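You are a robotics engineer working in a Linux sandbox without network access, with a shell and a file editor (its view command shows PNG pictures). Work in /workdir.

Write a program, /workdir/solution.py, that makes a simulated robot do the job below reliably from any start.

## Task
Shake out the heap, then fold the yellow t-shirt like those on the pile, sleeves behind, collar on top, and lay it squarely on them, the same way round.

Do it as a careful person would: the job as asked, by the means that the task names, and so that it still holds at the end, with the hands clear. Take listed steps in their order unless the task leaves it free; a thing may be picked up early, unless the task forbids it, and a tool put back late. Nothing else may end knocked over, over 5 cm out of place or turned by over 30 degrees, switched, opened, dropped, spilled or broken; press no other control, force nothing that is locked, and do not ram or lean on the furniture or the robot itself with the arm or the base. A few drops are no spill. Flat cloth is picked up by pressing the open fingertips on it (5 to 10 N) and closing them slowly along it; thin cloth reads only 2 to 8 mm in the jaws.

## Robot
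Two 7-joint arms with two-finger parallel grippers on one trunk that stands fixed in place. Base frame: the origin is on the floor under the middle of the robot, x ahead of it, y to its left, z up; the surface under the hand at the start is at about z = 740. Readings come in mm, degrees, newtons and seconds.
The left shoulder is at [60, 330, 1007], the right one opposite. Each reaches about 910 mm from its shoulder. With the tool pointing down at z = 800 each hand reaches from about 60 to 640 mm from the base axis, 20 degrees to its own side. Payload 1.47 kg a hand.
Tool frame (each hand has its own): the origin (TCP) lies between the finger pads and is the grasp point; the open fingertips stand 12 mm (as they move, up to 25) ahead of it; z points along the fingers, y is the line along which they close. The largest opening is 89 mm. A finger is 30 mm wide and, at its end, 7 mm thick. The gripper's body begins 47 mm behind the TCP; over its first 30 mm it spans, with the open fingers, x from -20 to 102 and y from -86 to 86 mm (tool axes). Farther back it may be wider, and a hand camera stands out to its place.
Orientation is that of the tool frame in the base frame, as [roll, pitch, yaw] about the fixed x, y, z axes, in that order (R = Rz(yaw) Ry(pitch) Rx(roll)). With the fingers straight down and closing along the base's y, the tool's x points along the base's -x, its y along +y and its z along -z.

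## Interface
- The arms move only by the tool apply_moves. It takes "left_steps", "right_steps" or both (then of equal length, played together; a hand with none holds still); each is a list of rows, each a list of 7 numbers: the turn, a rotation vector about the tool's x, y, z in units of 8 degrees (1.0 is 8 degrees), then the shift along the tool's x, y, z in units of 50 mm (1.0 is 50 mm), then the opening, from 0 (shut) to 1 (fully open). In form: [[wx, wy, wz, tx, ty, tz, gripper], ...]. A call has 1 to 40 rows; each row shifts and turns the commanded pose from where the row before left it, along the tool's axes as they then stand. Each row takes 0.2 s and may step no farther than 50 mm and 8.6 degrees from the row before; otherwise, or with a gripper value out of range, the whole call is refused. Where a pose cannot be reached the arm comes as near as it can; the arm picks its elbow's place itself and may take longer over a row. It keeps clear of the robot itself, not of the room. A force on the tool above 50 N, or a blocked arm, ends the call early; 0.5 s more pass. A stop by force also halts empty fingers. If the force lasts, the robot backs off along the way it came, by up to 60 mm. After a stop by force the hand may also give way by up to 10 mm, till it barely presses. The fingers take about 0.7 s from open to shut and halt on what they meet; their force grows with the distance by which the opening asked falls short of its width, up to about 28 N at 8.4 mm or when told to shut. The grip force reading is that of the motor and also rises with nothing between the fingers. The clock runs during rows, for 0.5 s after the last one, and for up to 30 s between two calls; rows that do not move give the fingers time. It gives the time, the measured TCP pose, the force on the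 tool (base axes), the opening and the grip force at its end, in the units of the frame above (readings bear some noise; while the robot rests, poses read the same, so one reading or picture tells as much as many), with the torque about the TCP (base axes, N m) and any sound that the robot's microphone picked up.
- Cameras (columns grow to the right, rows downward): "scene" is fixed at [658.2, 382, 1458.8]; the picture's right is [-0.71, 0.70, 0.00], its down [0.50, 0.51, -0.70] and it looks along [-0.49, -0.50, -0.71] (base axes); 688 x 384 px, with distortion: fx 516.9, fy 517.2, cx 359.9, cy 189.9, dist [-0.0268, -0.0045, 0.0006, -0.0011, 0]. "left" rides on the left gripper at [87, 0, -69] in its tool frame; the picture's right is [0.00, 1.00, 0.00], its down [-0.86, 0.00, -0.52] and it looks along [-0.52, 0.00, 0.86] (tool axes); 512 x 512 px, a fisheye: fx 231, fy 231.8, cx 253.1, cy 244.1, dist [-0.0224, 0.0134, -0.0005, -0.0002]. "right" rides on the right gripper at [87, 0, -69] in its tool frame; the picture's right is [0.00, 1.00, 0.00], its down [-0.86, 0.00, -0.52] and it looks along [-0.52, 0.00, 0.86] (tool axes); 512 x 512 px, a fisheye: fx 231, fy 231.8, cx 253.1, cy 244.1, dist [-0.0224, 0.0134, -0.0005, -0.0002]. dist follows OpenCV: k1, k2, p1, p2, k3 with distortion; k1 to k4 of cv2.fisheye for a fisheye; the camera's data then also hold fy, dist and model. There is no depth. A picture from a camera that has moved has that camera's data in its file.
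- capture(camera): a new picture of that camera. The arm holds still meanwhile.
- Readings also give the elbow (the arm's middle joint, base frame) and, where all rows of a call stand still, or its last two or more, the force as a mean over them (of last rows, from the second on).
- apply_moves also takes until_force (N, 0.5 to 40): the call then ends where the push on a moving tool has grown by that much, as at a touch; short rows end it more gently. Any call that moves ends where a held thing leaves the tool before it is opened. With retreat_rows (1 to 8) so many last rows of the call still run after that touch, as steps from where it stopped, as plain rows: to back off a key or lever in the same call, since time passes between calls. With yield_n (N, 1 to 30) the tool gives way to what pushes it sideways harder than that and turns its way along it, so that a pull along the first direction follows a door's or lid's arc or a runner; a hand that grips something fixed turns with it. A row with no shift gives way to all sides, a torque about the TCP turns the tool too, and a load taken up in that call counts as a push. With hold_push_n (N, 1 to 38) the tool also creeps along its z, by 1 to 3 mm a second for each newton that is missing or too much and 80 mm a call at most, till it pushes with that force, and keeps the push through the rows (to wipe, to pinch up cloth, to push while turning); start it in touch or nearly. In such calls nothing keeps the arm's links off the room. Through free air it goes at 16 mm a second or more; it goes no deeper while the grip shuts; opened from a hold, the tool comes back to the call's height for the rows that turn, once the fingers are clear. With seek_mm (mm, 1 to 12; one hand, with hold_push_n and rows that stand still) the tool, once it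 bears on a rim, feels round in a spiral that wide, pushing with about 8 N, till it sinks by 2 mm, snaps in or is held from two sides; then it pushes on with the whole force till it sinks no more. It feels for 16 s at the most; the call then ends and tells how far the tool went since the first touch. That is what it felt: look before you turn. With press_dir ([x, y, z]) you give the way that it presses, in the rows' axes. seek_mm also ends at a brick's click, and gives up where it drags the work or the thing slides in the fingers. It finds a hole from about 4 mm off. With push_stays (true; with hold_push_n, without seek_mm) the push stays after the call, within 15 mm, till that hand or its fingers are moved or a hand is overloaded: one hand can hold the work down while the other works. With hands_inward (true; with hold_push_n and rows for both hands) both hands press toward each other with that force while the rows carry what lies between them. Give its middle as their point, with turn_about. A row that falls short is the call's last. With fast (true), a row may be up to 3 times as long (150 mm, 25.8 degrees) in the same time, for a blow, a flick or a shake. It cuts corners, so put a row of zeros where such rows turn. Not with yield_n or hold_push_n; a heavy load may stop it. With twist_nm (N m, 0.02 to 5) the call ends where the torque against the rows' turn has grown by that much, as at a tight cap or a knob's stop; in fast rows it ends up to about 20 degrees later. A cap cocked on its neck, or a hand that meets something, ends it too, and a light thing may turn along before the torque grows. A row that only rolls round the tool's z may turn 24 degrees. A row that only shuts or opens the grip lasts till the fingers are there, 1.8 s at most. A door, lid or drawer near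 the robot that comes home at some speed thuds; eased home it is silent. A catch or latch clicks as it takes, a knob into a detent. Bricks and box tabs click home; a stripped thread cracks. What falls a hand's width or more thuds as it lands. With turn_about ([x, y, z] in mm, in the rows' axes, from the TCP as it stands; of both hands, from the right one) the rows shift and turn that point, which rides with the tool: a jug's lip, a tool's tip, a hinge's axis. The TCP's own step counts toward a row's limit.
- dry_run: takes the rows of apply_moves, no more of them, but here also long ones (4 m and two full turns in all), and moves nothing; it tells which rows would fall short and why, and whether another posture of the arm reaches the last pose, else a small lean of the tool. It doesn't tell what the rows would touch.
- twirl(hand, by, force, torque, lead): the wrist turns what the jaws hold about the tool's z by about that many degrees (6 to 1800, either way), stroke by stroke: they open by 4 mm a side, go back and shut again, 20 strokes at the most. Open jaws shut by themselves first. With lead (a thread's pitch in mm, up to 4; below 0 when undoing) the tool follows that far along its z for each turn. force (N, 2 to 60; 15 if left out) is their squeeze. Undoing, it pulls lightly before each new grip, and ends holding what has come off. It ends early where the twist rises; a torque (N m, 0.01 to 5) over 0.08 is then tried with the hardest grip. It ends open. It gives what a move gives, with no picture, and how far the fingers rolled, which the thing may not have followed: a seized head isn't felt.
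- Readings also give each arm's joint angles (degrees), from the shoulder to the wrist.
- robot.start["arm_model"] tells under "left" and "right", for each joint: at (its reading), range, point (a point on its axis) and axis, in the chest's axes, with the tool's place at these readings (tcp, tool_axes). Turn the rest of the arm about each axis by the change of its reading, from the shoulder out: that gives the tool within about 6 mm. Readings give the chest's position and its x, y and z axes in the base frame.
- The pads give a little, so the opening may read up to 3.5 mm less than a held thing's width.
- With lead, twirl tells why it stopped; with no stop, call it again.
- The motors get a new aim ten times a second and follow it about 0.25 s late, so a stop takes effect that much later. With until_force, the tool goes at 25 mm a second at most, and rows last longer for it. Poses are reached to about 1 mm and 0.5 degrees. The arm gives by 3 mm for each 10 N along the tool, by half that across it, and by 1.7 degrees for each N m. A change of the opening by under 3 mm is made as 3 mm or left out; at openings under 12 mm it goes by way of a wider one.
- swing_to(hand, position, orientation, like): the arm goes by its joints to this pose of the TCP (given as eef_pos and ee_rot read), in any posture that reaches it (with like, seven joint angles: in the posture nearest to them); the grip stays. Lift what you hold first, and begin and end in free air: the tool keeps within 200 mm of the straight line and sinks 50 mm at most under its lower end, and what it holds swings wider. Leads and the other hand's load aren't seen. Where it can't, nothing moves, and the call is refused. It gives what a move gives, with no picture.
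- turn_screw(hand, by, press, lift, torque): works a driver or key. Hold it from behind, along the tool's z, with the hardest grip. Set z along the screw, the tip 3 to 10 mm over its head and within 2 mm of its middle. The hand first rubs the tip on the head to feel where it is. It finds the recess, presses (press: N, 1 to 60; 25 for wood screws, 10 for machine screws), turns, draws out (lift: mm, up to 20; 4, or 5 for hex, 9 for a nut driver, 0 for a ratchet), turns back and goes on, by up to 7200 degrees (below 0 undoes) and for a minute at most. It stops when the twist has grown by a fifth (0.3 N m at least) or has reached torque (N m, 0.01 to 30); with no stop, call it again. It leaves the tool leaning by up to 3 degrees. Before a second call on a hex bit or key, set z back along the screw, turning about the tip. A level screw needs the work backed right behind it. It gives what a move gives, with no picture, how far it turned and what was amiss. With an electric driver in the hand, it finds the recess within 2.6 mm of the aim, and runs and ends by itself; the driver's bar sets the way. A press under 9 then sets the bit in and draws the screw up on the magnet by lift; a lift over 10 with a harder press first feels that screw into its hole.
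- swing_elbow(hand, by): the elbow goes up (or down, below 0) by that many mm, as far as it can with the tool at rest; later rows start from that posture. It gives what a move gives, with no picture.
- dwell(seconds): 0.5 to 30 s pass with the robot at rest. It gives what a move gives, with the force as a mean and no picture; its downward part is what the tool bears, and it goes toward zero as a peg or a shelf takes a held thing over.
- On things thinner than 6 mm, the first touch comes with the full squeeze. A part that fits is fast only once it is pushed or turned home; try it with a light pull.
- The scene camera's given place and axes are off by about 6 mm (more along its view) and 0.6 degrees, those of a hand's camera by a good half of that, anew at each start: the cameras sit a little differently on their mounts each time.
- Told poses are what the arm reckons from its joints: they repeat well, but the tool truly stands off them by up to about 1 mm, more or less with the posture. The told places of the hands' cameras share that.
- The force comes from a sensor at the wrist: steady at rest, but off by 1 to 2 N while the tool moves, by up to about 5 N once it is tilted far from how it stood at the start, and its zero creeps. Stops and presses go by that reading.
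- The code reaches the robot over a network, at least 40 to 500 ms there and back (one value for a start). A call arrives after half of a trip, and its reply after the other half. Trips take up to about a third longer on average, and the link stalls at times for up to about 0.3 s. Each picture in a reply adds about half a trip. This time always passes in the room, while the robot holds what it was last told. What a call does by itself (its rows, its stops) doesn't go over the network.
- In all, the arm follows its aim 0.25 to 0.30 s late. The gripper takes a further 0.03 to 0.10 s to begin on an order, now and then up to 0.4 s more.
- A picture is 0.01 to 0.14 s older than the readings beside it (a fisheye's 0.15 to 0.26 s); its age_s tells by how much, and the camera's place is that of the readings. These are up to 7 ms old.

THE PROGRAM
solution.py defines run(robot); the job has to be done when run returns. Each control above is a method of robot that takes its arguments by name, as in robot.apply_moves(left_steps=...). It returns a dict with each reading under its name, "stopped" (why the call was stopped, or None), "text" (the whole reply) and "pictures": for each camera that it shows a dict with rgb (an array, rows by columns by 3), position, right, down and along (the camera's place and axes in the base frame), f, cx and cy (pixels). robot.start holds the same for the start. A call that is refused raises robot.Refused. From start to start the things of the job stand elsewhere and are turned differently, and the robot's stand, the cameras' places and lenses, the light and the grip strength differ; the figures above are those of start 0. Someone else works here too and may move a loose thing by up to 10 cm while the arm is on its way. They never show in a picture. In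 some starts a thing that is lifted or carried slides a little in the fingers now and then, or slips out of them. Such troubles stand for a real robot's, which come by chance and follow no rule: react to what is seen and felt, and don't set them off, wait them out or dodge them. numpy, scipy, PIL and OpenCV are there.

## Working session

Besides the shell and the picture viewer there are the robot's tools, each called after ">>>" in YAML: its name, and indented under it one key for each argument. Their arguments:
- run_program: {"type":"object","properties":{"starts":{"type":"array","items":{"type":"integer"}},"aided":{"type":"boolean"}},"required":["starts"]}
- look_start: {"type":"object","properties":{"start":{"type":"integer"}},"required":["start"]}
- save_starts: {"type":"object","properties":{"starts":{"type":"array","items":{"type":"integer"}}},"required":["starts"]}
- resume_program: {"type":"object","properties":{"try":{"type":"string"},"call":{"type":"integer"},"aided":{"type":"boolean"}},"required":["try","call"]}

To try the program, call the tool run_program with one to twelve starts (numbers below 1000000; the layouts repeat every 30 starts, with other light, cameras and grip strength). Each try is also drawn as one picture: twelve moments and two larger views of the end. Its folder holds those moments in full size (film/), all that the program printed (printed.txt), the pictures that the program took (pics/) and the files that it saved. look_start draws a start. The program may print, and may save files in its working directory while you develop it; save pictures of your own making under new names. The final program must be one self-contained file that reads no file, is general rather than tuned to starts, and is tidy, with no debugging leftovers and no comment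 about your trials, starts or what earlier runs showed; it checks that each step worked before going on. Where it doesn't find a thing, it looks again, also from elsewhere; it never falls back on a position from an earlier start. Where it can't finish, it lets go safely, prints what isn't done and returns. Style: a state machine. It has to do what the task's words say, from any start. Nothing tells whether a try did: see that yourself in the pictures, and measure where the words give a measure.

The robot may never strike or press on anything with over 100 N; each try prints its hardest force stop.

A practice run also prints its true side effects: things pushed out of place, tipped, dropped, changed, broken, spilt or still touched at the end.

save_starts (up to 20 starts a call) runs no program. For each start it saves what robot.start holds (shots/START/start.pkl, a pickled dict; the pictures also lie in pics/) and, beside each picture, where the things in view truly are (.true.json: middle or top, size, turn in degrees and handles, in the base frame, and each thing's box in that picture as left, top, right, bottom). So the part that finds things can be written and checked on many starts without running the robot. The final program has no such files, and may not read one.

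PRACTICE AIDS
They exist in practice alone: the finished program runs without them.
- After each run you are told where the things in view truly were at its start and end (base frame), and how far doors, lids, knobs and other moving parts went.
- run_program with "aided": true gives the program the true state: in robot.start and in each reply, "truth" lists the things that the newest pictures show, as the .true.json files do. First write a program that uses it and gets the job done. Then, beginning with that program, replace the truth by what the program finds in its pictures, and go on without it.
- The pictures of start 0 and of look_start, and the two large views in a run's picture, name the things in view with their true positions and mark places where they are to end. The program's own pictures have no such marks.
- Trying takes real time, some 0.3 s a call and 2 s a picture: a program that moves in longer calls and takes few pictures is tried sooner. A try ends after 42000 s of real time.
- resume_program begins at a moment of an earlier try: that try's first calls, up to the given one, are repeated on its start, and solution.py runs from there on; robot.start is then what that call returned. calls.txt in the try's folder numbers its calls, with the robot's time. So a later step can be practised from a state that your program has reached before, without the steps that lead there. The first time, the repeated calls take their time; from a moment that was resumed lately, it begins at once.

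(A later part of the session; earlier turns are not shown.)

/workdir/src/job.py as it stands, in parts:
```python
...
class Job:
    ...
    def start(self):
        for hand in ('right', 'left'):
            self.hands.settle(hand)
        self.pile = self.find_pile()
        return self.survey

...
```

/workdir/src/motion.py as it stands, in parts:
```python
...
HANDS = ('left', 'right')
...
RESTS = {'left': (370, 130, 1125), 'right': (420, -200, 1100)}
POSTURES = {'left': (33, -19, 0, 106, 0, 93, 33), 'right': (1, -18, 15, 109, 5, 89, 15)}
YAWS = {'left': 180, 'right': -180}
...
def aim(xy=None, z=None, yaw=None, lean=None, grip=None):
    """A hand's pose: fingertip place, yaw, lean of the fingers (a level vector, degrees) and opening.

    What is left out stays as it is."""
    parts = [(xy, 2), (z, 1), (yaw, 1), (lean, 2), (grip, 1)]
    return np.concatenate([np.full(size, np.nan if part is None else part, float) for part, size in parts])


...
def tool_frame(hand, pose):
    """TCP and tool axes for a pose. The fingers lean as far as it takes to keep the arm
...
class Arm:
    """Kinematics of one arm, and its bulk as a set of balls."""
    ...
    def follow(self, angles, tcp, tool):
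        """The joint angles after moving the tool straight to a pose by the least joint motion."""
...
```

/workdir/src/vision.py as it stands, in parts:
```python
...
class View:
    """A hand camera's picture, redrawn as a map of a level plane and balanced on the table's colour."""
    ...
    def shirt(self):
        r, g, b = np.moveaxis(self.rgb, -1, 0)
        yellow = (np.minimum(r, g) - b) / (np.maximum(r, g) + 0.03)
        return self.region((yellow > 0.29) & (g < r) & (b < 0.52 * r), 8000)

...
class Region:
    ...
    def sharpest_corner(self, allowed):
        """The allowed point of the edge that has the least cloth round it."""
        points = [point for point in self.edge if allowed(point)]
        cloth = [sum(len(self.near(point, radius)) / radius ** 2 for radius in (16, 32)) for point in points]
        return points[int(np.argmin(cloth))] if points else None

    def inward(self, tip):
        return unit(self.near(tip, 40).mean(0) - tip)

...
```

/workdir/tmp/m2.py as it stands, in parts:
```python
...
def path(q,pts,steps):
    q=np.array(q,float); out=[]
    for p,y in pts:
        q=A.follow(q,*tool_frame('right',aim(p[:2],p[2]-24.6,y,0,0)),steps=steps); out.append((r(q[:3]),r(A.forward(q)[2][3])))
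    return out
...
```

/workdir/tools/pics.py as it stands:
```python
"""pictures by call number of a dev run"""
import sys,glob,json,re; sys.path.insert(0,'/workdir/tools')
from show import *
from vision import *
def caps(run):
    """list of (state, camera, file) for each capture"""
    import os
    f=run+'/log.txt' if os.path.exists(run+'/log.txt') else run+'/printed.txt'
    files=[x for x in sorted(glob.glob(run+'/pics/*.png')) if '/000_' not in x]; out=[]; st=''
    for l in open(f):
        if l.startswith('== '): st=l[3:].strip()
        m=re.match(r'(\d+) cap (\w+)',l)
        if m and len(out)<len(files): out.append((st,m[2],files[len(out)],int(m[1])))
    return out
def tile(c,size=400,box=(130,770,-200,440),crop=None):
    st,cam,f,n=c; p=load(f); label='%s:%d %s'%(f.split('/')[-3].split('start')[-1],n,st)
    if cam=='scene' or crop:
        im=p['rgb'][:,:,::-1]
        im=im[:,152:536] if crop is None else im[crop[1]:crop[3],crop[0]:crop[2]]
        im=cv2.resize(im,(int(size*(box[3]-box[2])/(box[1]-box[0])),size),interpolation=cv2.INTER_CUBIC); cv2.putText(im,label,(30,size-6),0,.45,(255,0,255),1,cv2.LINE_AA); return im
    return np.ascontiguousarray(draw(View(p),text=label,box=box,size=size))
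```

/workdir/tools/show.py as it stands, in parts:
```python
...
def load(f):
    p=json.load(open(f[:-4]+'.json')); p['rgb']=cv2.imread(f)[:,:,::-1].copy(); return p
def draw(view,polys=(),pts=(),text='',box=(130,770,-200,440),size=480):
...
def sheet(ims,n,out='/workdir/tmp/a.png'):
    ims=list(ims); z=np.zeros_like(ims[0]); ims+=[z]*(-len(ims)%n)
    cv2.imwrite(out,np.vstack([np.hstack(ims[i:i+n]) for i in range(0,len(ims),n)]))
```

View /workdir/tmp/a.png

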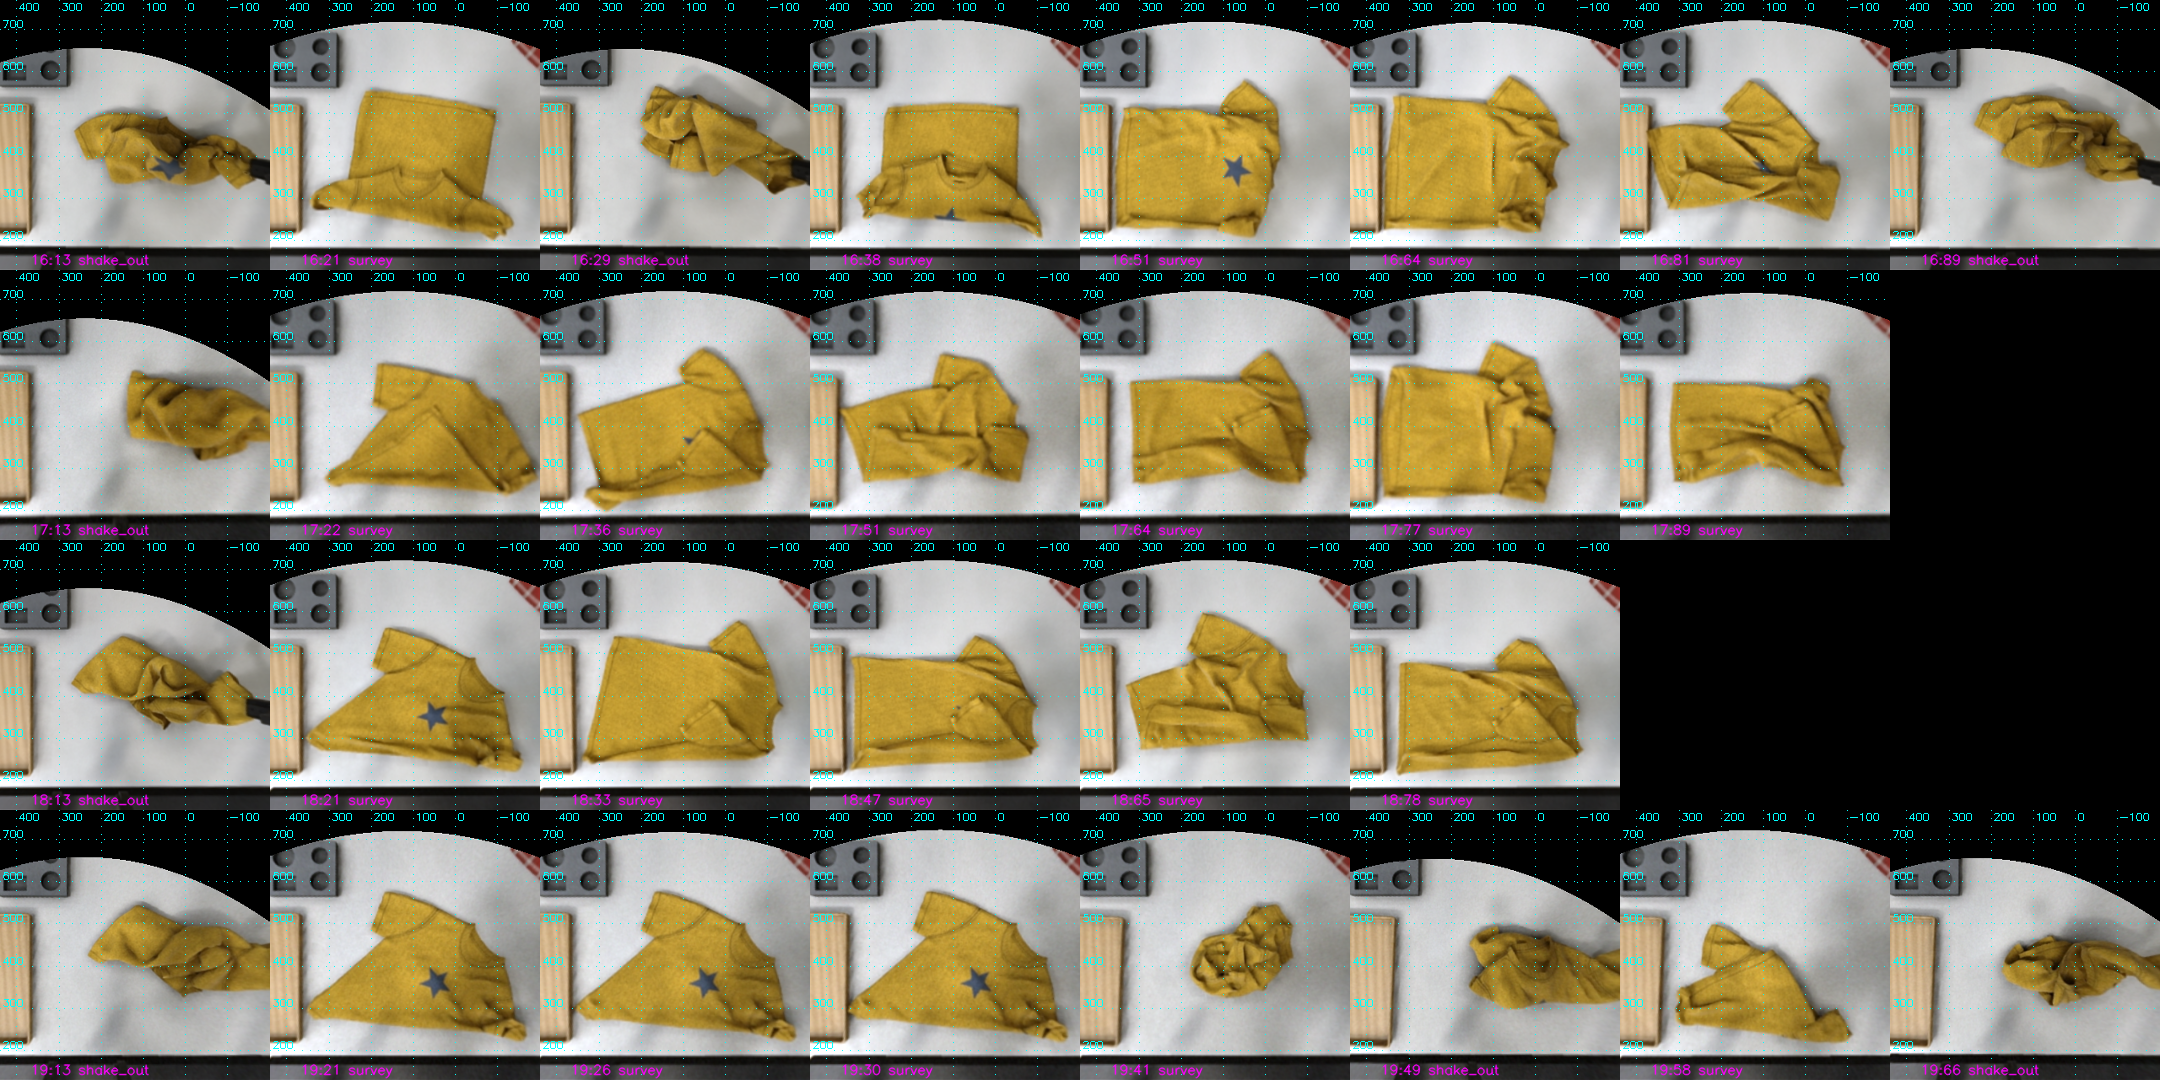

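View /workdir/tmp/b.png

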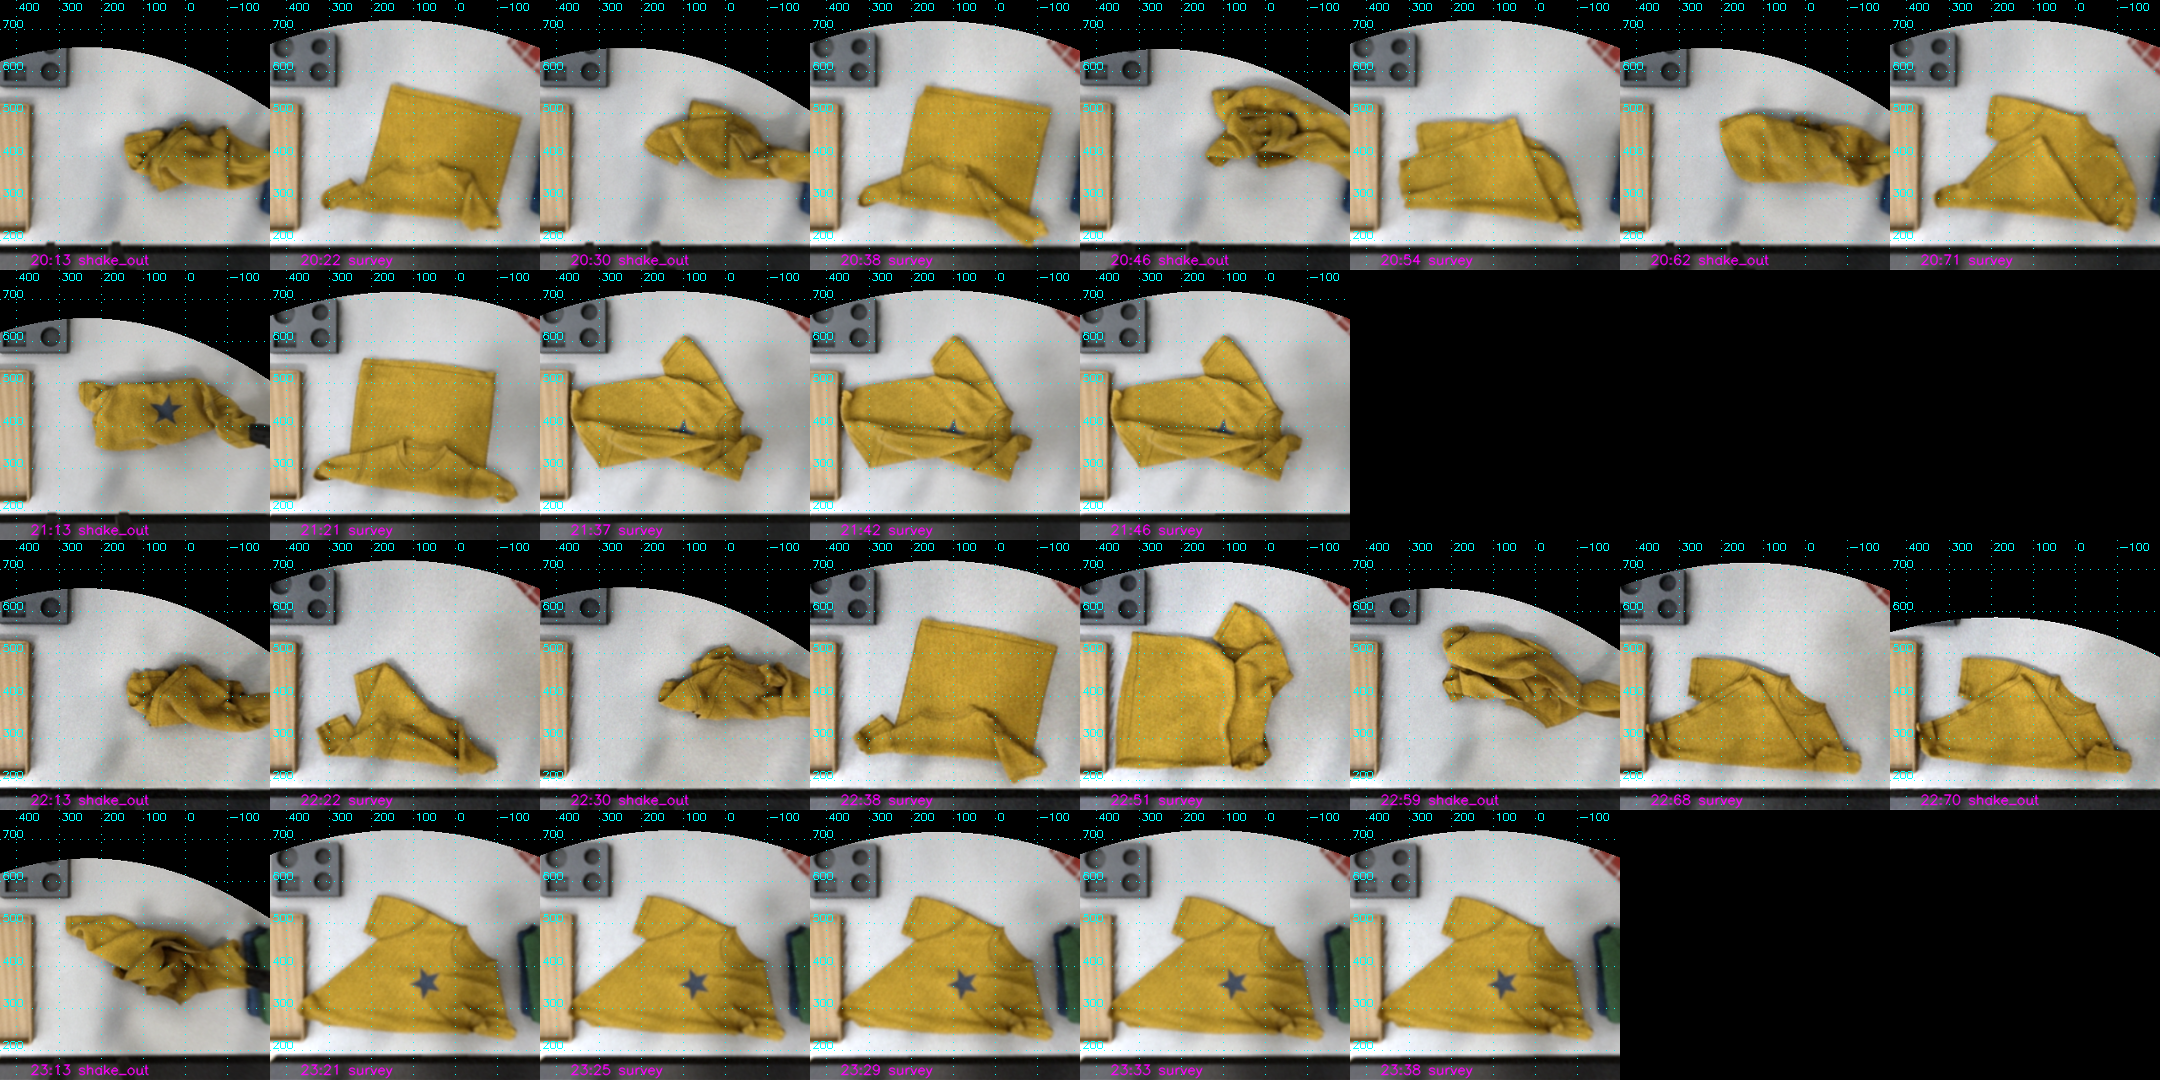

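```bash
cd /workdir && which gcc cc g++ clang tcc rustc go; pip list 2>/dev/null | head -40; head -12 runs/010_start18/calls.txt | cut -c1-150; cat > solution.py <<'E'
import time, os
def run(robot):
    t=time.time()
    r=robot.dwell(seconds=2)
    print(os.getcwd(), time.strftime('%H:%M:%S',time.gmtime(t)), time.strftime('%H:%M:%S',time.gmtime()), r['clock'], sorted(robot.start.keys()))
E
```

```text
1 4.2 s swing_to
2 8.5 s swing_to
3 8.9 s capture
4 10.8 s apply_moves
5 11.1 s capture
6 12.8 s apply_moves
7 13.1 s capture
8 16.3 s apply_moves
9 20.0 s apply_moves
10 23.2 s apply_moves
11 25.9 s apply_moves
12 30.6 s apply_moves
which: no gcc in (/usr/local/sbin:/usr/local/bin:/usr/sbin:/usr/bin:/sbin:/bin)
which: no cc in (/usr/local/sbin:/usr/local/bin:/usr/sbin:/usr/bin:/sbin:/bin)
which: no g++ in (/usr/local/sbin:/usr/local/bin:/usr/sbin:/usr/bin:/sbin:/bin)
which: no clang in (/usr/local/sbin:/usr/local/bin:/usr/sbin:/usr/bin:/sbin:/bin)
which: no tcc in (/usr/local/sbin:/usr/local/bin:/usr/sbin:/usr/bin:/sbin:/bin)
which: no rustc in (/usr/local/sbin:/usr/local/bin:/usr/sbin:/usr/bin:/sbin:/bin)
which: no go in (/usr/local/sbin:/usr/local/bin:/usr/sbin:/usr/bin:/sbin:/bin)
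```

>>> resume_program:
  try: "010_start18"
  call: 4

```text
start 18: the program ran to its end; ended at 14 s after 1 calls; force stops 0; side effects: none; picture: runs/011_start18/film.png
truly, at the start (base frame, mm): yellow t-shirt middle [396.0, 76.0, 772.0], its own corners (two of the hem, then the upper outer ends) [[317.0, 72.0, 741.0], [389.0, 80.0, 741.0], [445.0, -22.0, 741.0], [341.0, 153.0, 741.0]], the middle of its top edge [480.0, 54.0, 745.0], 21% lying open; red towel middle [629.0, -296.0, 765.0], its own corners [[577.0, -316.0, 744.0], [630.0, -410.0, 743.0], [625.0, -278.0, 816.0], [676.0, -129.0, 741.0]], 20% lying open; folded green t-shirt middle [359.0, -386.0, 771.0], turned -89.0 degrees; folded blue t-shirt middle [369.0, -382.0, 750.0], turned -92.0 degrees; stone caddy middle [625.0, 357.0, 751.0], turned -90.0 degrees; bamboo tray middle [373.0, 487.0, 751.0], turned -90.0 degrees
truly, at the end (base frame, mm): yellow t-shirt middle [396.0, 76.0, 772.0], its own corners (two of the hem, then the upper outer ends) [[317.0, 72.0, 741.0], [389.0, 80.0, 741.0], [445.0, -22.0, 741.0], [341.0, 153.0, 741.0]], the middle of its top edge [480.0, 54.0, 745.0], 21% lying open; folded green t-shirt middle [359.0, -386.0, 771.0], turned -89.0 degrees; folded blue t-shirt middle [369.0, -382.0, 750.0], turned -92.0 degrees; red towel middle [629.0, -296.0, 765.0], its own corners [[577.0, -316.0, 744.0], [630.0, -410.0, 743.0], [625.0, -278.0, 816.0], [676.0, -129.0, 741.0]], 20% lying open
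/workdir/runs/011_start18 07:45:15 07:45:27 13.6 ['arm_model', 'chest axes', 'chest position', 'clock', "left joints allow a turn about the tool's z of", 'left_ee_rot', 'left_eef_pos', 'left_elbow', 'left_finger_gap', 'left_grip_force', 'left_joint angles', 'left_wrist_force', 'left_wrist_torque', 'pictures', "right joints allow a turn about the tool's z of", 'right_ee_rot', 'right_eef_pos', 'right_elbow', 'right_finger_gap', 'right_grip_force', 'right_joint angles', 'right_wrist_force', 'right_wrist_torque', 'stopped', 'text']
```

>>> resume_program:
  try: "010_start19"
  call: 4

```text
start 19: the program ran to its end; ended at 13 s after 1 calls; force stops 0; side effects: none; picture: runs/012_start19/film.png
truly, at the start (base frame, mm): yellow t-shirt middle [396.0, 76.0, 772.0], its own corners (two of the hem, then the upper outer ends) [[317.0, 72.0, 741.0], [389.0, 80.0, 741.0], [445.0, -22.0, 741.0], [341.0, 153.0, 741.0]], the middle of its top edge [480.0, 54.0, 745.0], 21% lying open; stone caddy middle [625.0, 357.0, 751.0], turned -90.0 degrees; bamboo tray middle [373.0, 487.0, 751.0], turned -90.0 degrees; folded green t-shirt middle [371.0, -354.0, 771.0], turned -107.0 degrees; green soap bar middle [578.0, 497.0, 754.0], turned -82.0 degrees; folded blue t-shirt middle [381.0, -352.0, 750.0], turned -110.0 degrees; red towel middle [629.0, -296.0, 765.0], its own corners [[577.0, -316.0, 744.0], [630.0, -410.0, 743.0], [625.0, -278.0, 816.0], [676.0, -129.0, 741.0]], 20% lying open; wooden pot brush middle [663.0, 492.0, 774.0], turned -90.0 degrees; steel pourer middle [728.0, 437.0, 761.0], turned -90.0 degrees; sink stopper middle [583.0, 587.0, 757.0], turned -90.0 degrees; amber soap bottle middle [668.0, 577.0, 787.0], turned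 -90.0 degrees
truly, at the end (base frame, mm): yellow t-shirt middle [396.0, 76.0, 772.0], its own corners (two of the hem, then the upper outer ends) [[317.0, 72.0, 741.0], [389.0, 80.0, 741.0], [445.0, -22.0, 741.0], [341.0, 153.0, 741.0]], the middle of its top edge [480.0, 54.0, 745.0], 21% lying open; folded green t-shirt middle [371.0, -354.0, 771.0], turned -107.0 degrees; folded blue t-shirt middle [381.0, -352.0, 750.0], turned -110.0 degrees; red towel middle [629.0, -296.0, 765.0], its own corners [[577.0, -316.0, 744.0], [630.0, -410.0, 743.0], [625.0, -278.0, 816.0], [676.0, -129.0, 741.0]], 20% lying open
/workdir/runs/012_start19 07:47:01 07:47:08 12.5 ['arm_model', 'chest axes', 'chest position', 'clock', "left joints allow a turn about the tool's z of", 'left_ee_rot', 'left_eef_pos', 'left_elbow', 'left_finger_gap', 'left_grip_force', 'left_joint angles', 'left_wrist_force', 'left_wrist_torque', 'pictures', "right joints allow a turn about the tool's z of", 'right_ee_rot', 'right_eef_pos', 'right_elbow', 'right_finger_gap', 'right_grip_force', 'right_joint angles', 'right_wrist_force', 'right_wrist_torque', 'stopped', 'text']
```

```bash
cd /workdir && ls runs | tr '\n' ' '; ls old old/*; ls tmp | tr '\n' ' '; for d in runs/00[1-8]*; do echo "$d: $(grep -E '^== ' $d/printed.txt | cut -c4- | tr '\n' ' ' | cut -c1-200) | $(tail -1 $d/calls.txt)"; done
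```

```text
002_start1 004_start0 005_start0 005_start1 005_start2 006_start0 006_start1 006_start2 006_start3 006_start4 007_start0 008_start0 009_start0 009_start1 009_start10 009_start11 009_start2 009_start3 009_start4 009_start5 009_start6 009_start7 009_start8 009_start9 010_start12 010_start13 010_start14 010_start15 010_start16 010_start17 010_start18 010_start19 010_start20 010_start21 010_start22 010_start23 011_start18 012_start19 old:
src_b009
src_b010

old/src_b009:
__pycache__
dev.py
job.py
motion.py
vision.py

old/src_b010:
__pycache__
dev.py
job.py
motion.py
vision.py
a.png b.png m1.py m2.py m3.py n1.py n2.py n3.py o.png piles.json reach.py right_0.png right_1.png s.png surveys.pkl t1.py t2.py t3.py runs/002_start1:  | 
runs/004_start0:  | 17 15.7 s capture
runs/005_start0:  | 9 13.5 s capture
runs/005_start1:  | 11 17.7 s capture
runs/005_start2:  | 11 13.9 s capture
runs/006_start0:  | 24 60.3 s capture
runs/006_start1:  | 24 64.6 s capture
runs/006_start2:  | 30 77.8 s capture
runs/006_start3:  | 30 78.5 s capture
runs/006_start4:  | 45 68.7 s dry_run
runs/007_start0:  | 3 8.9 s capture
runs/008_start0:  | 15 29.2 s capturegrep: runs/002_start1/printed.txt: No such file or directory
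tail: cannot open 'runs/002_start1/calls.txt' for reading: No such file or directory
```

```bash
cd /workdir && python - <<'E'
import sys; sys.path.insert(0,'tools')
from pics import *
ims=[]
for n in range(12):
    C=[c for c in caps(f'runs/009_start{n}') if c[1]!='scene' and c[0] not in('start',)]
    C=[c for i,c in enumerate(C) if not (c[0]=='shake_out' and i+1<len(C) and C[i+1][0]=='shake_out')]
    print(n,[(c[0][:6],c[3]) for c in C])
E
```

```text
0 [('survey', 5), ('shake_', 12), ('survey', 22), ('shake_', 29), ('survey', 40), ('shake_', 47), ('survey', 57), ('survey', 70), ('shake_', 77)]
1 [('survey', 5), ('shake_', 12), ('survey', 22), ('survey', 35), ('survey', 48), ('shake_', 55), ('survey', 65), ('shake_', 72), ('survey', 82)]
2 [('survey', 5), ('shake_', 12), ('survey', 22), ('shake_', 27), ('survey', 38), ('shake_', 43), ('survey', 53), ('shake_', 60), ('survey', 70), ('shake_', 75)]
3 [('survey', 5), ('shake_', 7), ('survey', 13), ('shake_', 20), ('survey', 30), ('shake_', 35), ('survey', 46), ('shake_', 53), ('survey', 63), ('shake_', 70)]
4 [('survey', 5), ('shake_', 12), ('survey', 22), ('shake_', 27), ('survey', 38), ('shake_', 45), ('survey', 55), ('shake_', 62), ('survey', 73), ('shake_', 80)]
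5 [('survey', 5), ('shake_', 12), ('survey', 22), ('survey', 35), ('survey', 48), ('survey', 62), ('shake_', 69), ('survey', 78), ('shake_', 85)]
6 [('survey', 5), ('shake_', 12), ('survey', 22), ('shake_', 29), ('survey', 39), ('shake_', 46), ('survey', 55), ('shake_', 60), ('survey', 71), ('shake_', 73)]
7 [('survey', 5), ('shake_', 12), ('survey', 22), ('shake_', 29), ('survey', 39), ('shake_', 46), ('survey', 55), ('shake_', 57), ('survey', 66), ('shake_', 73), ('survey', 83), ('shake_', 90)]
8 [('survey', 5), ('shake_', 12), ('survey', 22), ('survey', 35), ('survey', 48), ('survey', 61), ('survey', 76), ('shake_', 83)]
9 [('survey', 5), ('shake_', 12), ('survey', 22), ('survey', 35), ('shake_', 40), ('survey', 50), ('shake_', 57), ('survey', 67), ('shake_', 74)]
10 [('survey', 5), ('shake_', 12), ('survey', 22), ('shake_', 27), ('survey', 37), ('survey', 50), ('shake_', 55), ('survey', 65), ('shake_', 72)]
11 [('survey', 5), ('shake_', 12), ('survey', 22), ('shake_', 29), ('survey', 39), ('shake_', 44), ('survey', 54), ('shake_', 61), ('survey', 72), ('shake_', 79)]
```

```bash
cd /workdir && python - <<'E'
import sys; sys.path.insert(0,'tools')
from pics import *
def get(n,k,b='010'): return [c for c in caps(f'runs/{b}_start{n}') if c[3]==k][0]
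ims=[tile(get(*a),520,box=(170,640,-150,400)) for a in ((18,33),(18,47),(18,78),(17,36),(17,64),(13,51))]
sheet(ims,3)
E
```

```text
(no output)
```

View /workdir/tmp/a.png

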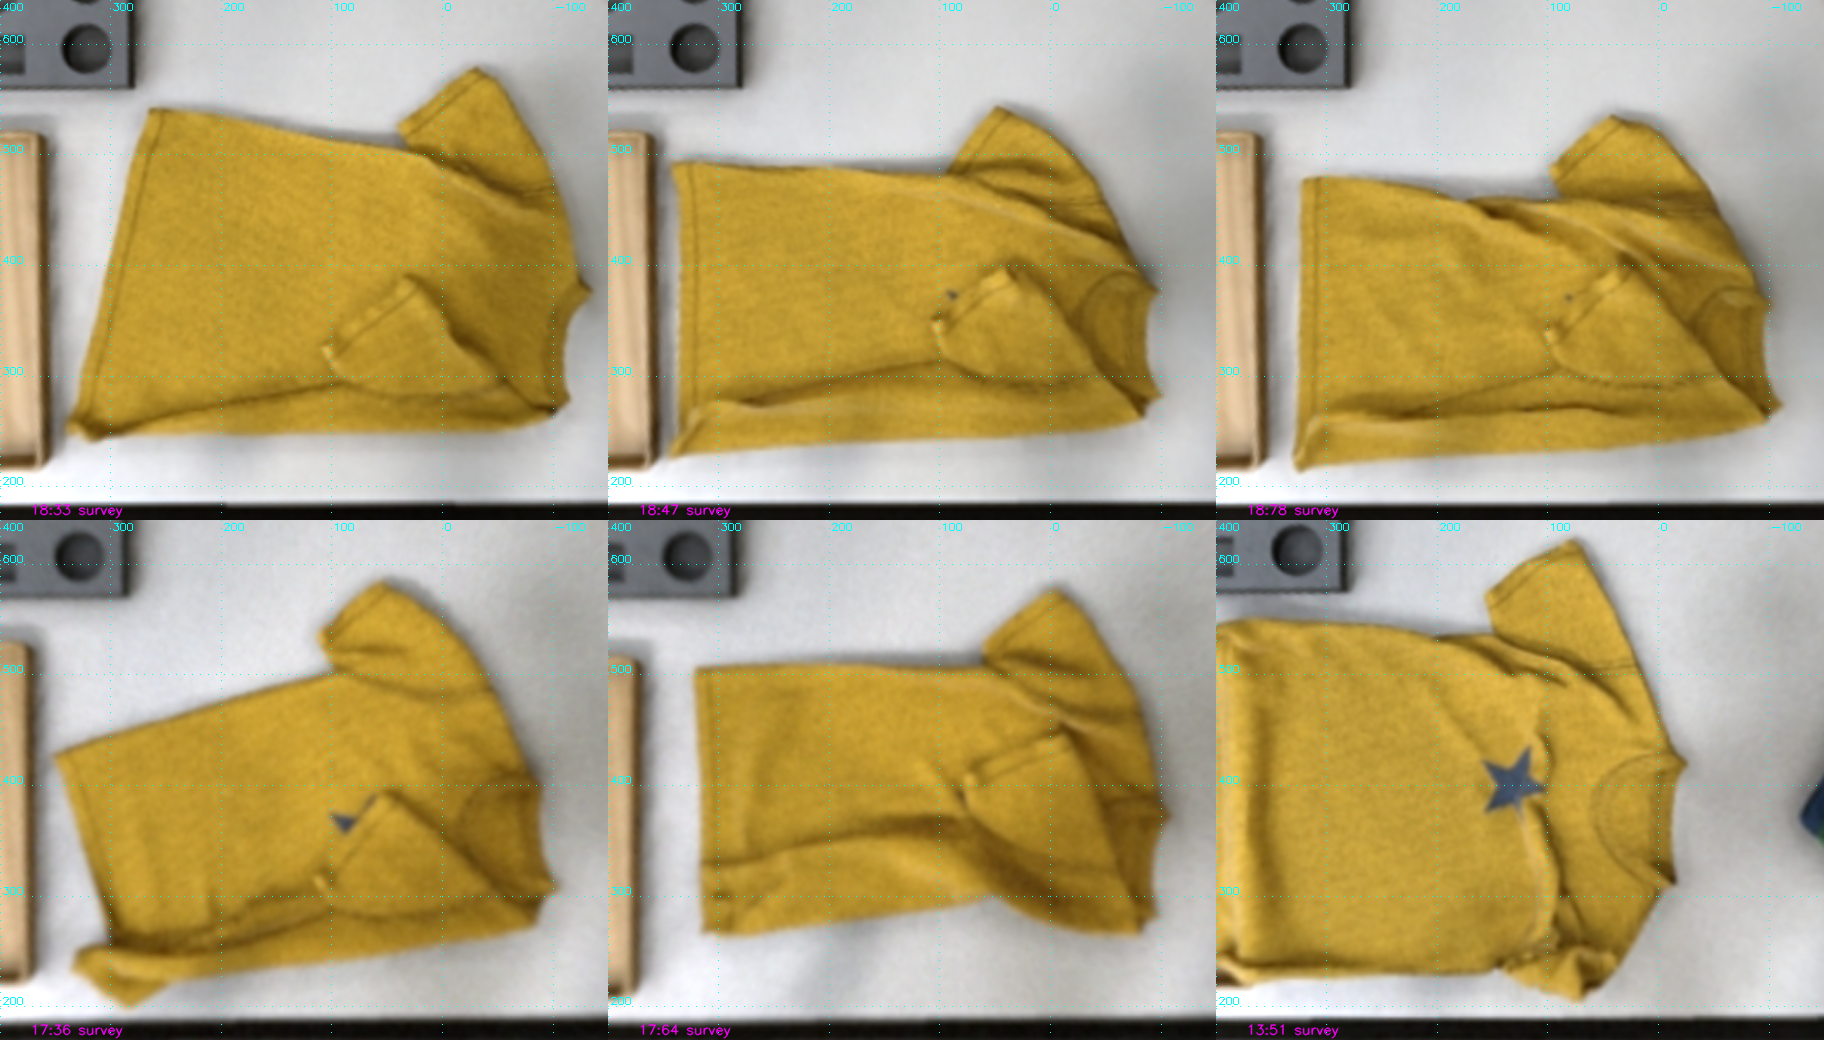

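```bash
cd /workdir
python - <<'E'
import sys,pickle; sys.path.insert(0,'src')
from motion import *
st=pickle.load(open('shots/0/start.pkl','rb'))
A={h:Arm(st['arm_model'][h],np.array([0,0,1007])) for h in HANDS}
print(A['left'].limits.tolist(),A['right'].limits.tolist())
def rng(h,xy,z):
    out=[]
    q0=A[h].follow(POSTURES[h],*tool_frame(h,aim(RESTS[h][:2],RESTS[h][2],YAWS[h],0,0)))
    p0=aim(RESTS[h][:2],RESTS[h][2],YAWS[h],0,0); ok=[]
    for d in range(-240,241,15):
        p1=aim(xy,z,YAWS[h]+d,0,0); q=q0
        for s in np.linspace(0,1,15)[1:]: q=A[h].follow(q,*tool_frame(h,p0+s*(p1-p0)))
        m=np.min((q-A[h].limits.T)*[[1],[-1]])
        if m>5: ok.append(YAWS[h]+d)
    t=tool_frame(h,p1)[1]
    print(h,xy,z,(min(ok),max(ok)) if ok else None,'lean',round(np.degrees(np.arccos(-t[2,2]))))
for a in [('left',(240,241),745),('left',(240,160),745),('left',(240,-63),745),('left',(520,330),745),('left',(680,241),1150),('left',(560,-30),745),('left',(600,160),770),('left',(270,-300),800),('left',(480,-300),1000),
          ('right',(240,-61),745),('right',(240,20),745),('right',(240,243),745),('right',(520,-150),745),('right',(680,-61),1150),('right',(560,-30),745),('right',(600,20),770),('right',(270,-460),800),('right',(250,250),1150)]: rng(*a)
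E
```

```text
[[-175.0, 175.0], [-116.0, 118.0], [-175.0, 175.0], [-3.0, 181.0], [-175.0, 175.0], [-95.0, 178.0], [-175.0, 175.0]] [[-175.0, 175.0], [-116.0, 118.0], [-175.0, 175.0], [-3.0, 181.0], [-175.0, 175.0], [-95.0, 178.0], [-175.0, 175.0]]
left (240, 241) 745 (-30, 330) lean 10
left (240, 160) 745 (-45, 315) lean 0
left (240, -63) 745 (-45, 270) lean 0
left (520, 330) 745 (30, 345) lean 0
left (680, 241) 1150 (15, 345) lean 14
left (560, -30) 745 (-15, 315) lean 0
left (600, 160) 770 (0, 330) lean 0
left (270, -300) 800 (-60, 270) lean 0
left (480, -300) 1000 (-45, 285) lean 22
right (240, -61) 745 (-315, 45) lean 0
right (240, 20) 745 (-300, 45) lean 0
right (240, 243) 745 (-255, 60) lean 0
right (520, -150) 745 (-315, 15) lean 0
right (680, -61) 1150 (-315, 15) lean 22
right (560, -30) 745 (-300, 30) lean 0
right (600, 20) 770 (-300, 30) lean 0
right (270, -460) 800 (-390, -30) lean 4
right (250, 250) 1150 (-255, 60) lean 11
```

```bash
cd /workdir && python - <<'E'
import sys; sys.path.insert(0,'tools')
from pics import *
import glob
ims=[]
for n in (12,13,18,21):
    c=[c for c in caps(f'runs/010_start{n}') if c[1]=='left'][0]
    V=View(load(c[2])); S=V.shirt()
    a=S.sharpest_corner(lambda p:True); b=S.sharpest_corner(lambda p:np.linalg.norm(p-a)>150)
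    import json
    T=json.load(open(glob.glob(f'shots/{n}/pics/*left.true.json')[0])) if glob.glob(f'shots/{n}/pics/*left.true.json') else None
    ims.append(np.ascontiguousarray(draw(V,pts=[(a,(255,0,0)),(b,(0,0,255)),(a+16*S.inward(a),(255,255,255)),(b+16*S.inward(b),(255,255,255))],box=(250,550,-90,220),size=480,text=str(n))))
sheet(ims,4)
E
```

```text
(no output)
```

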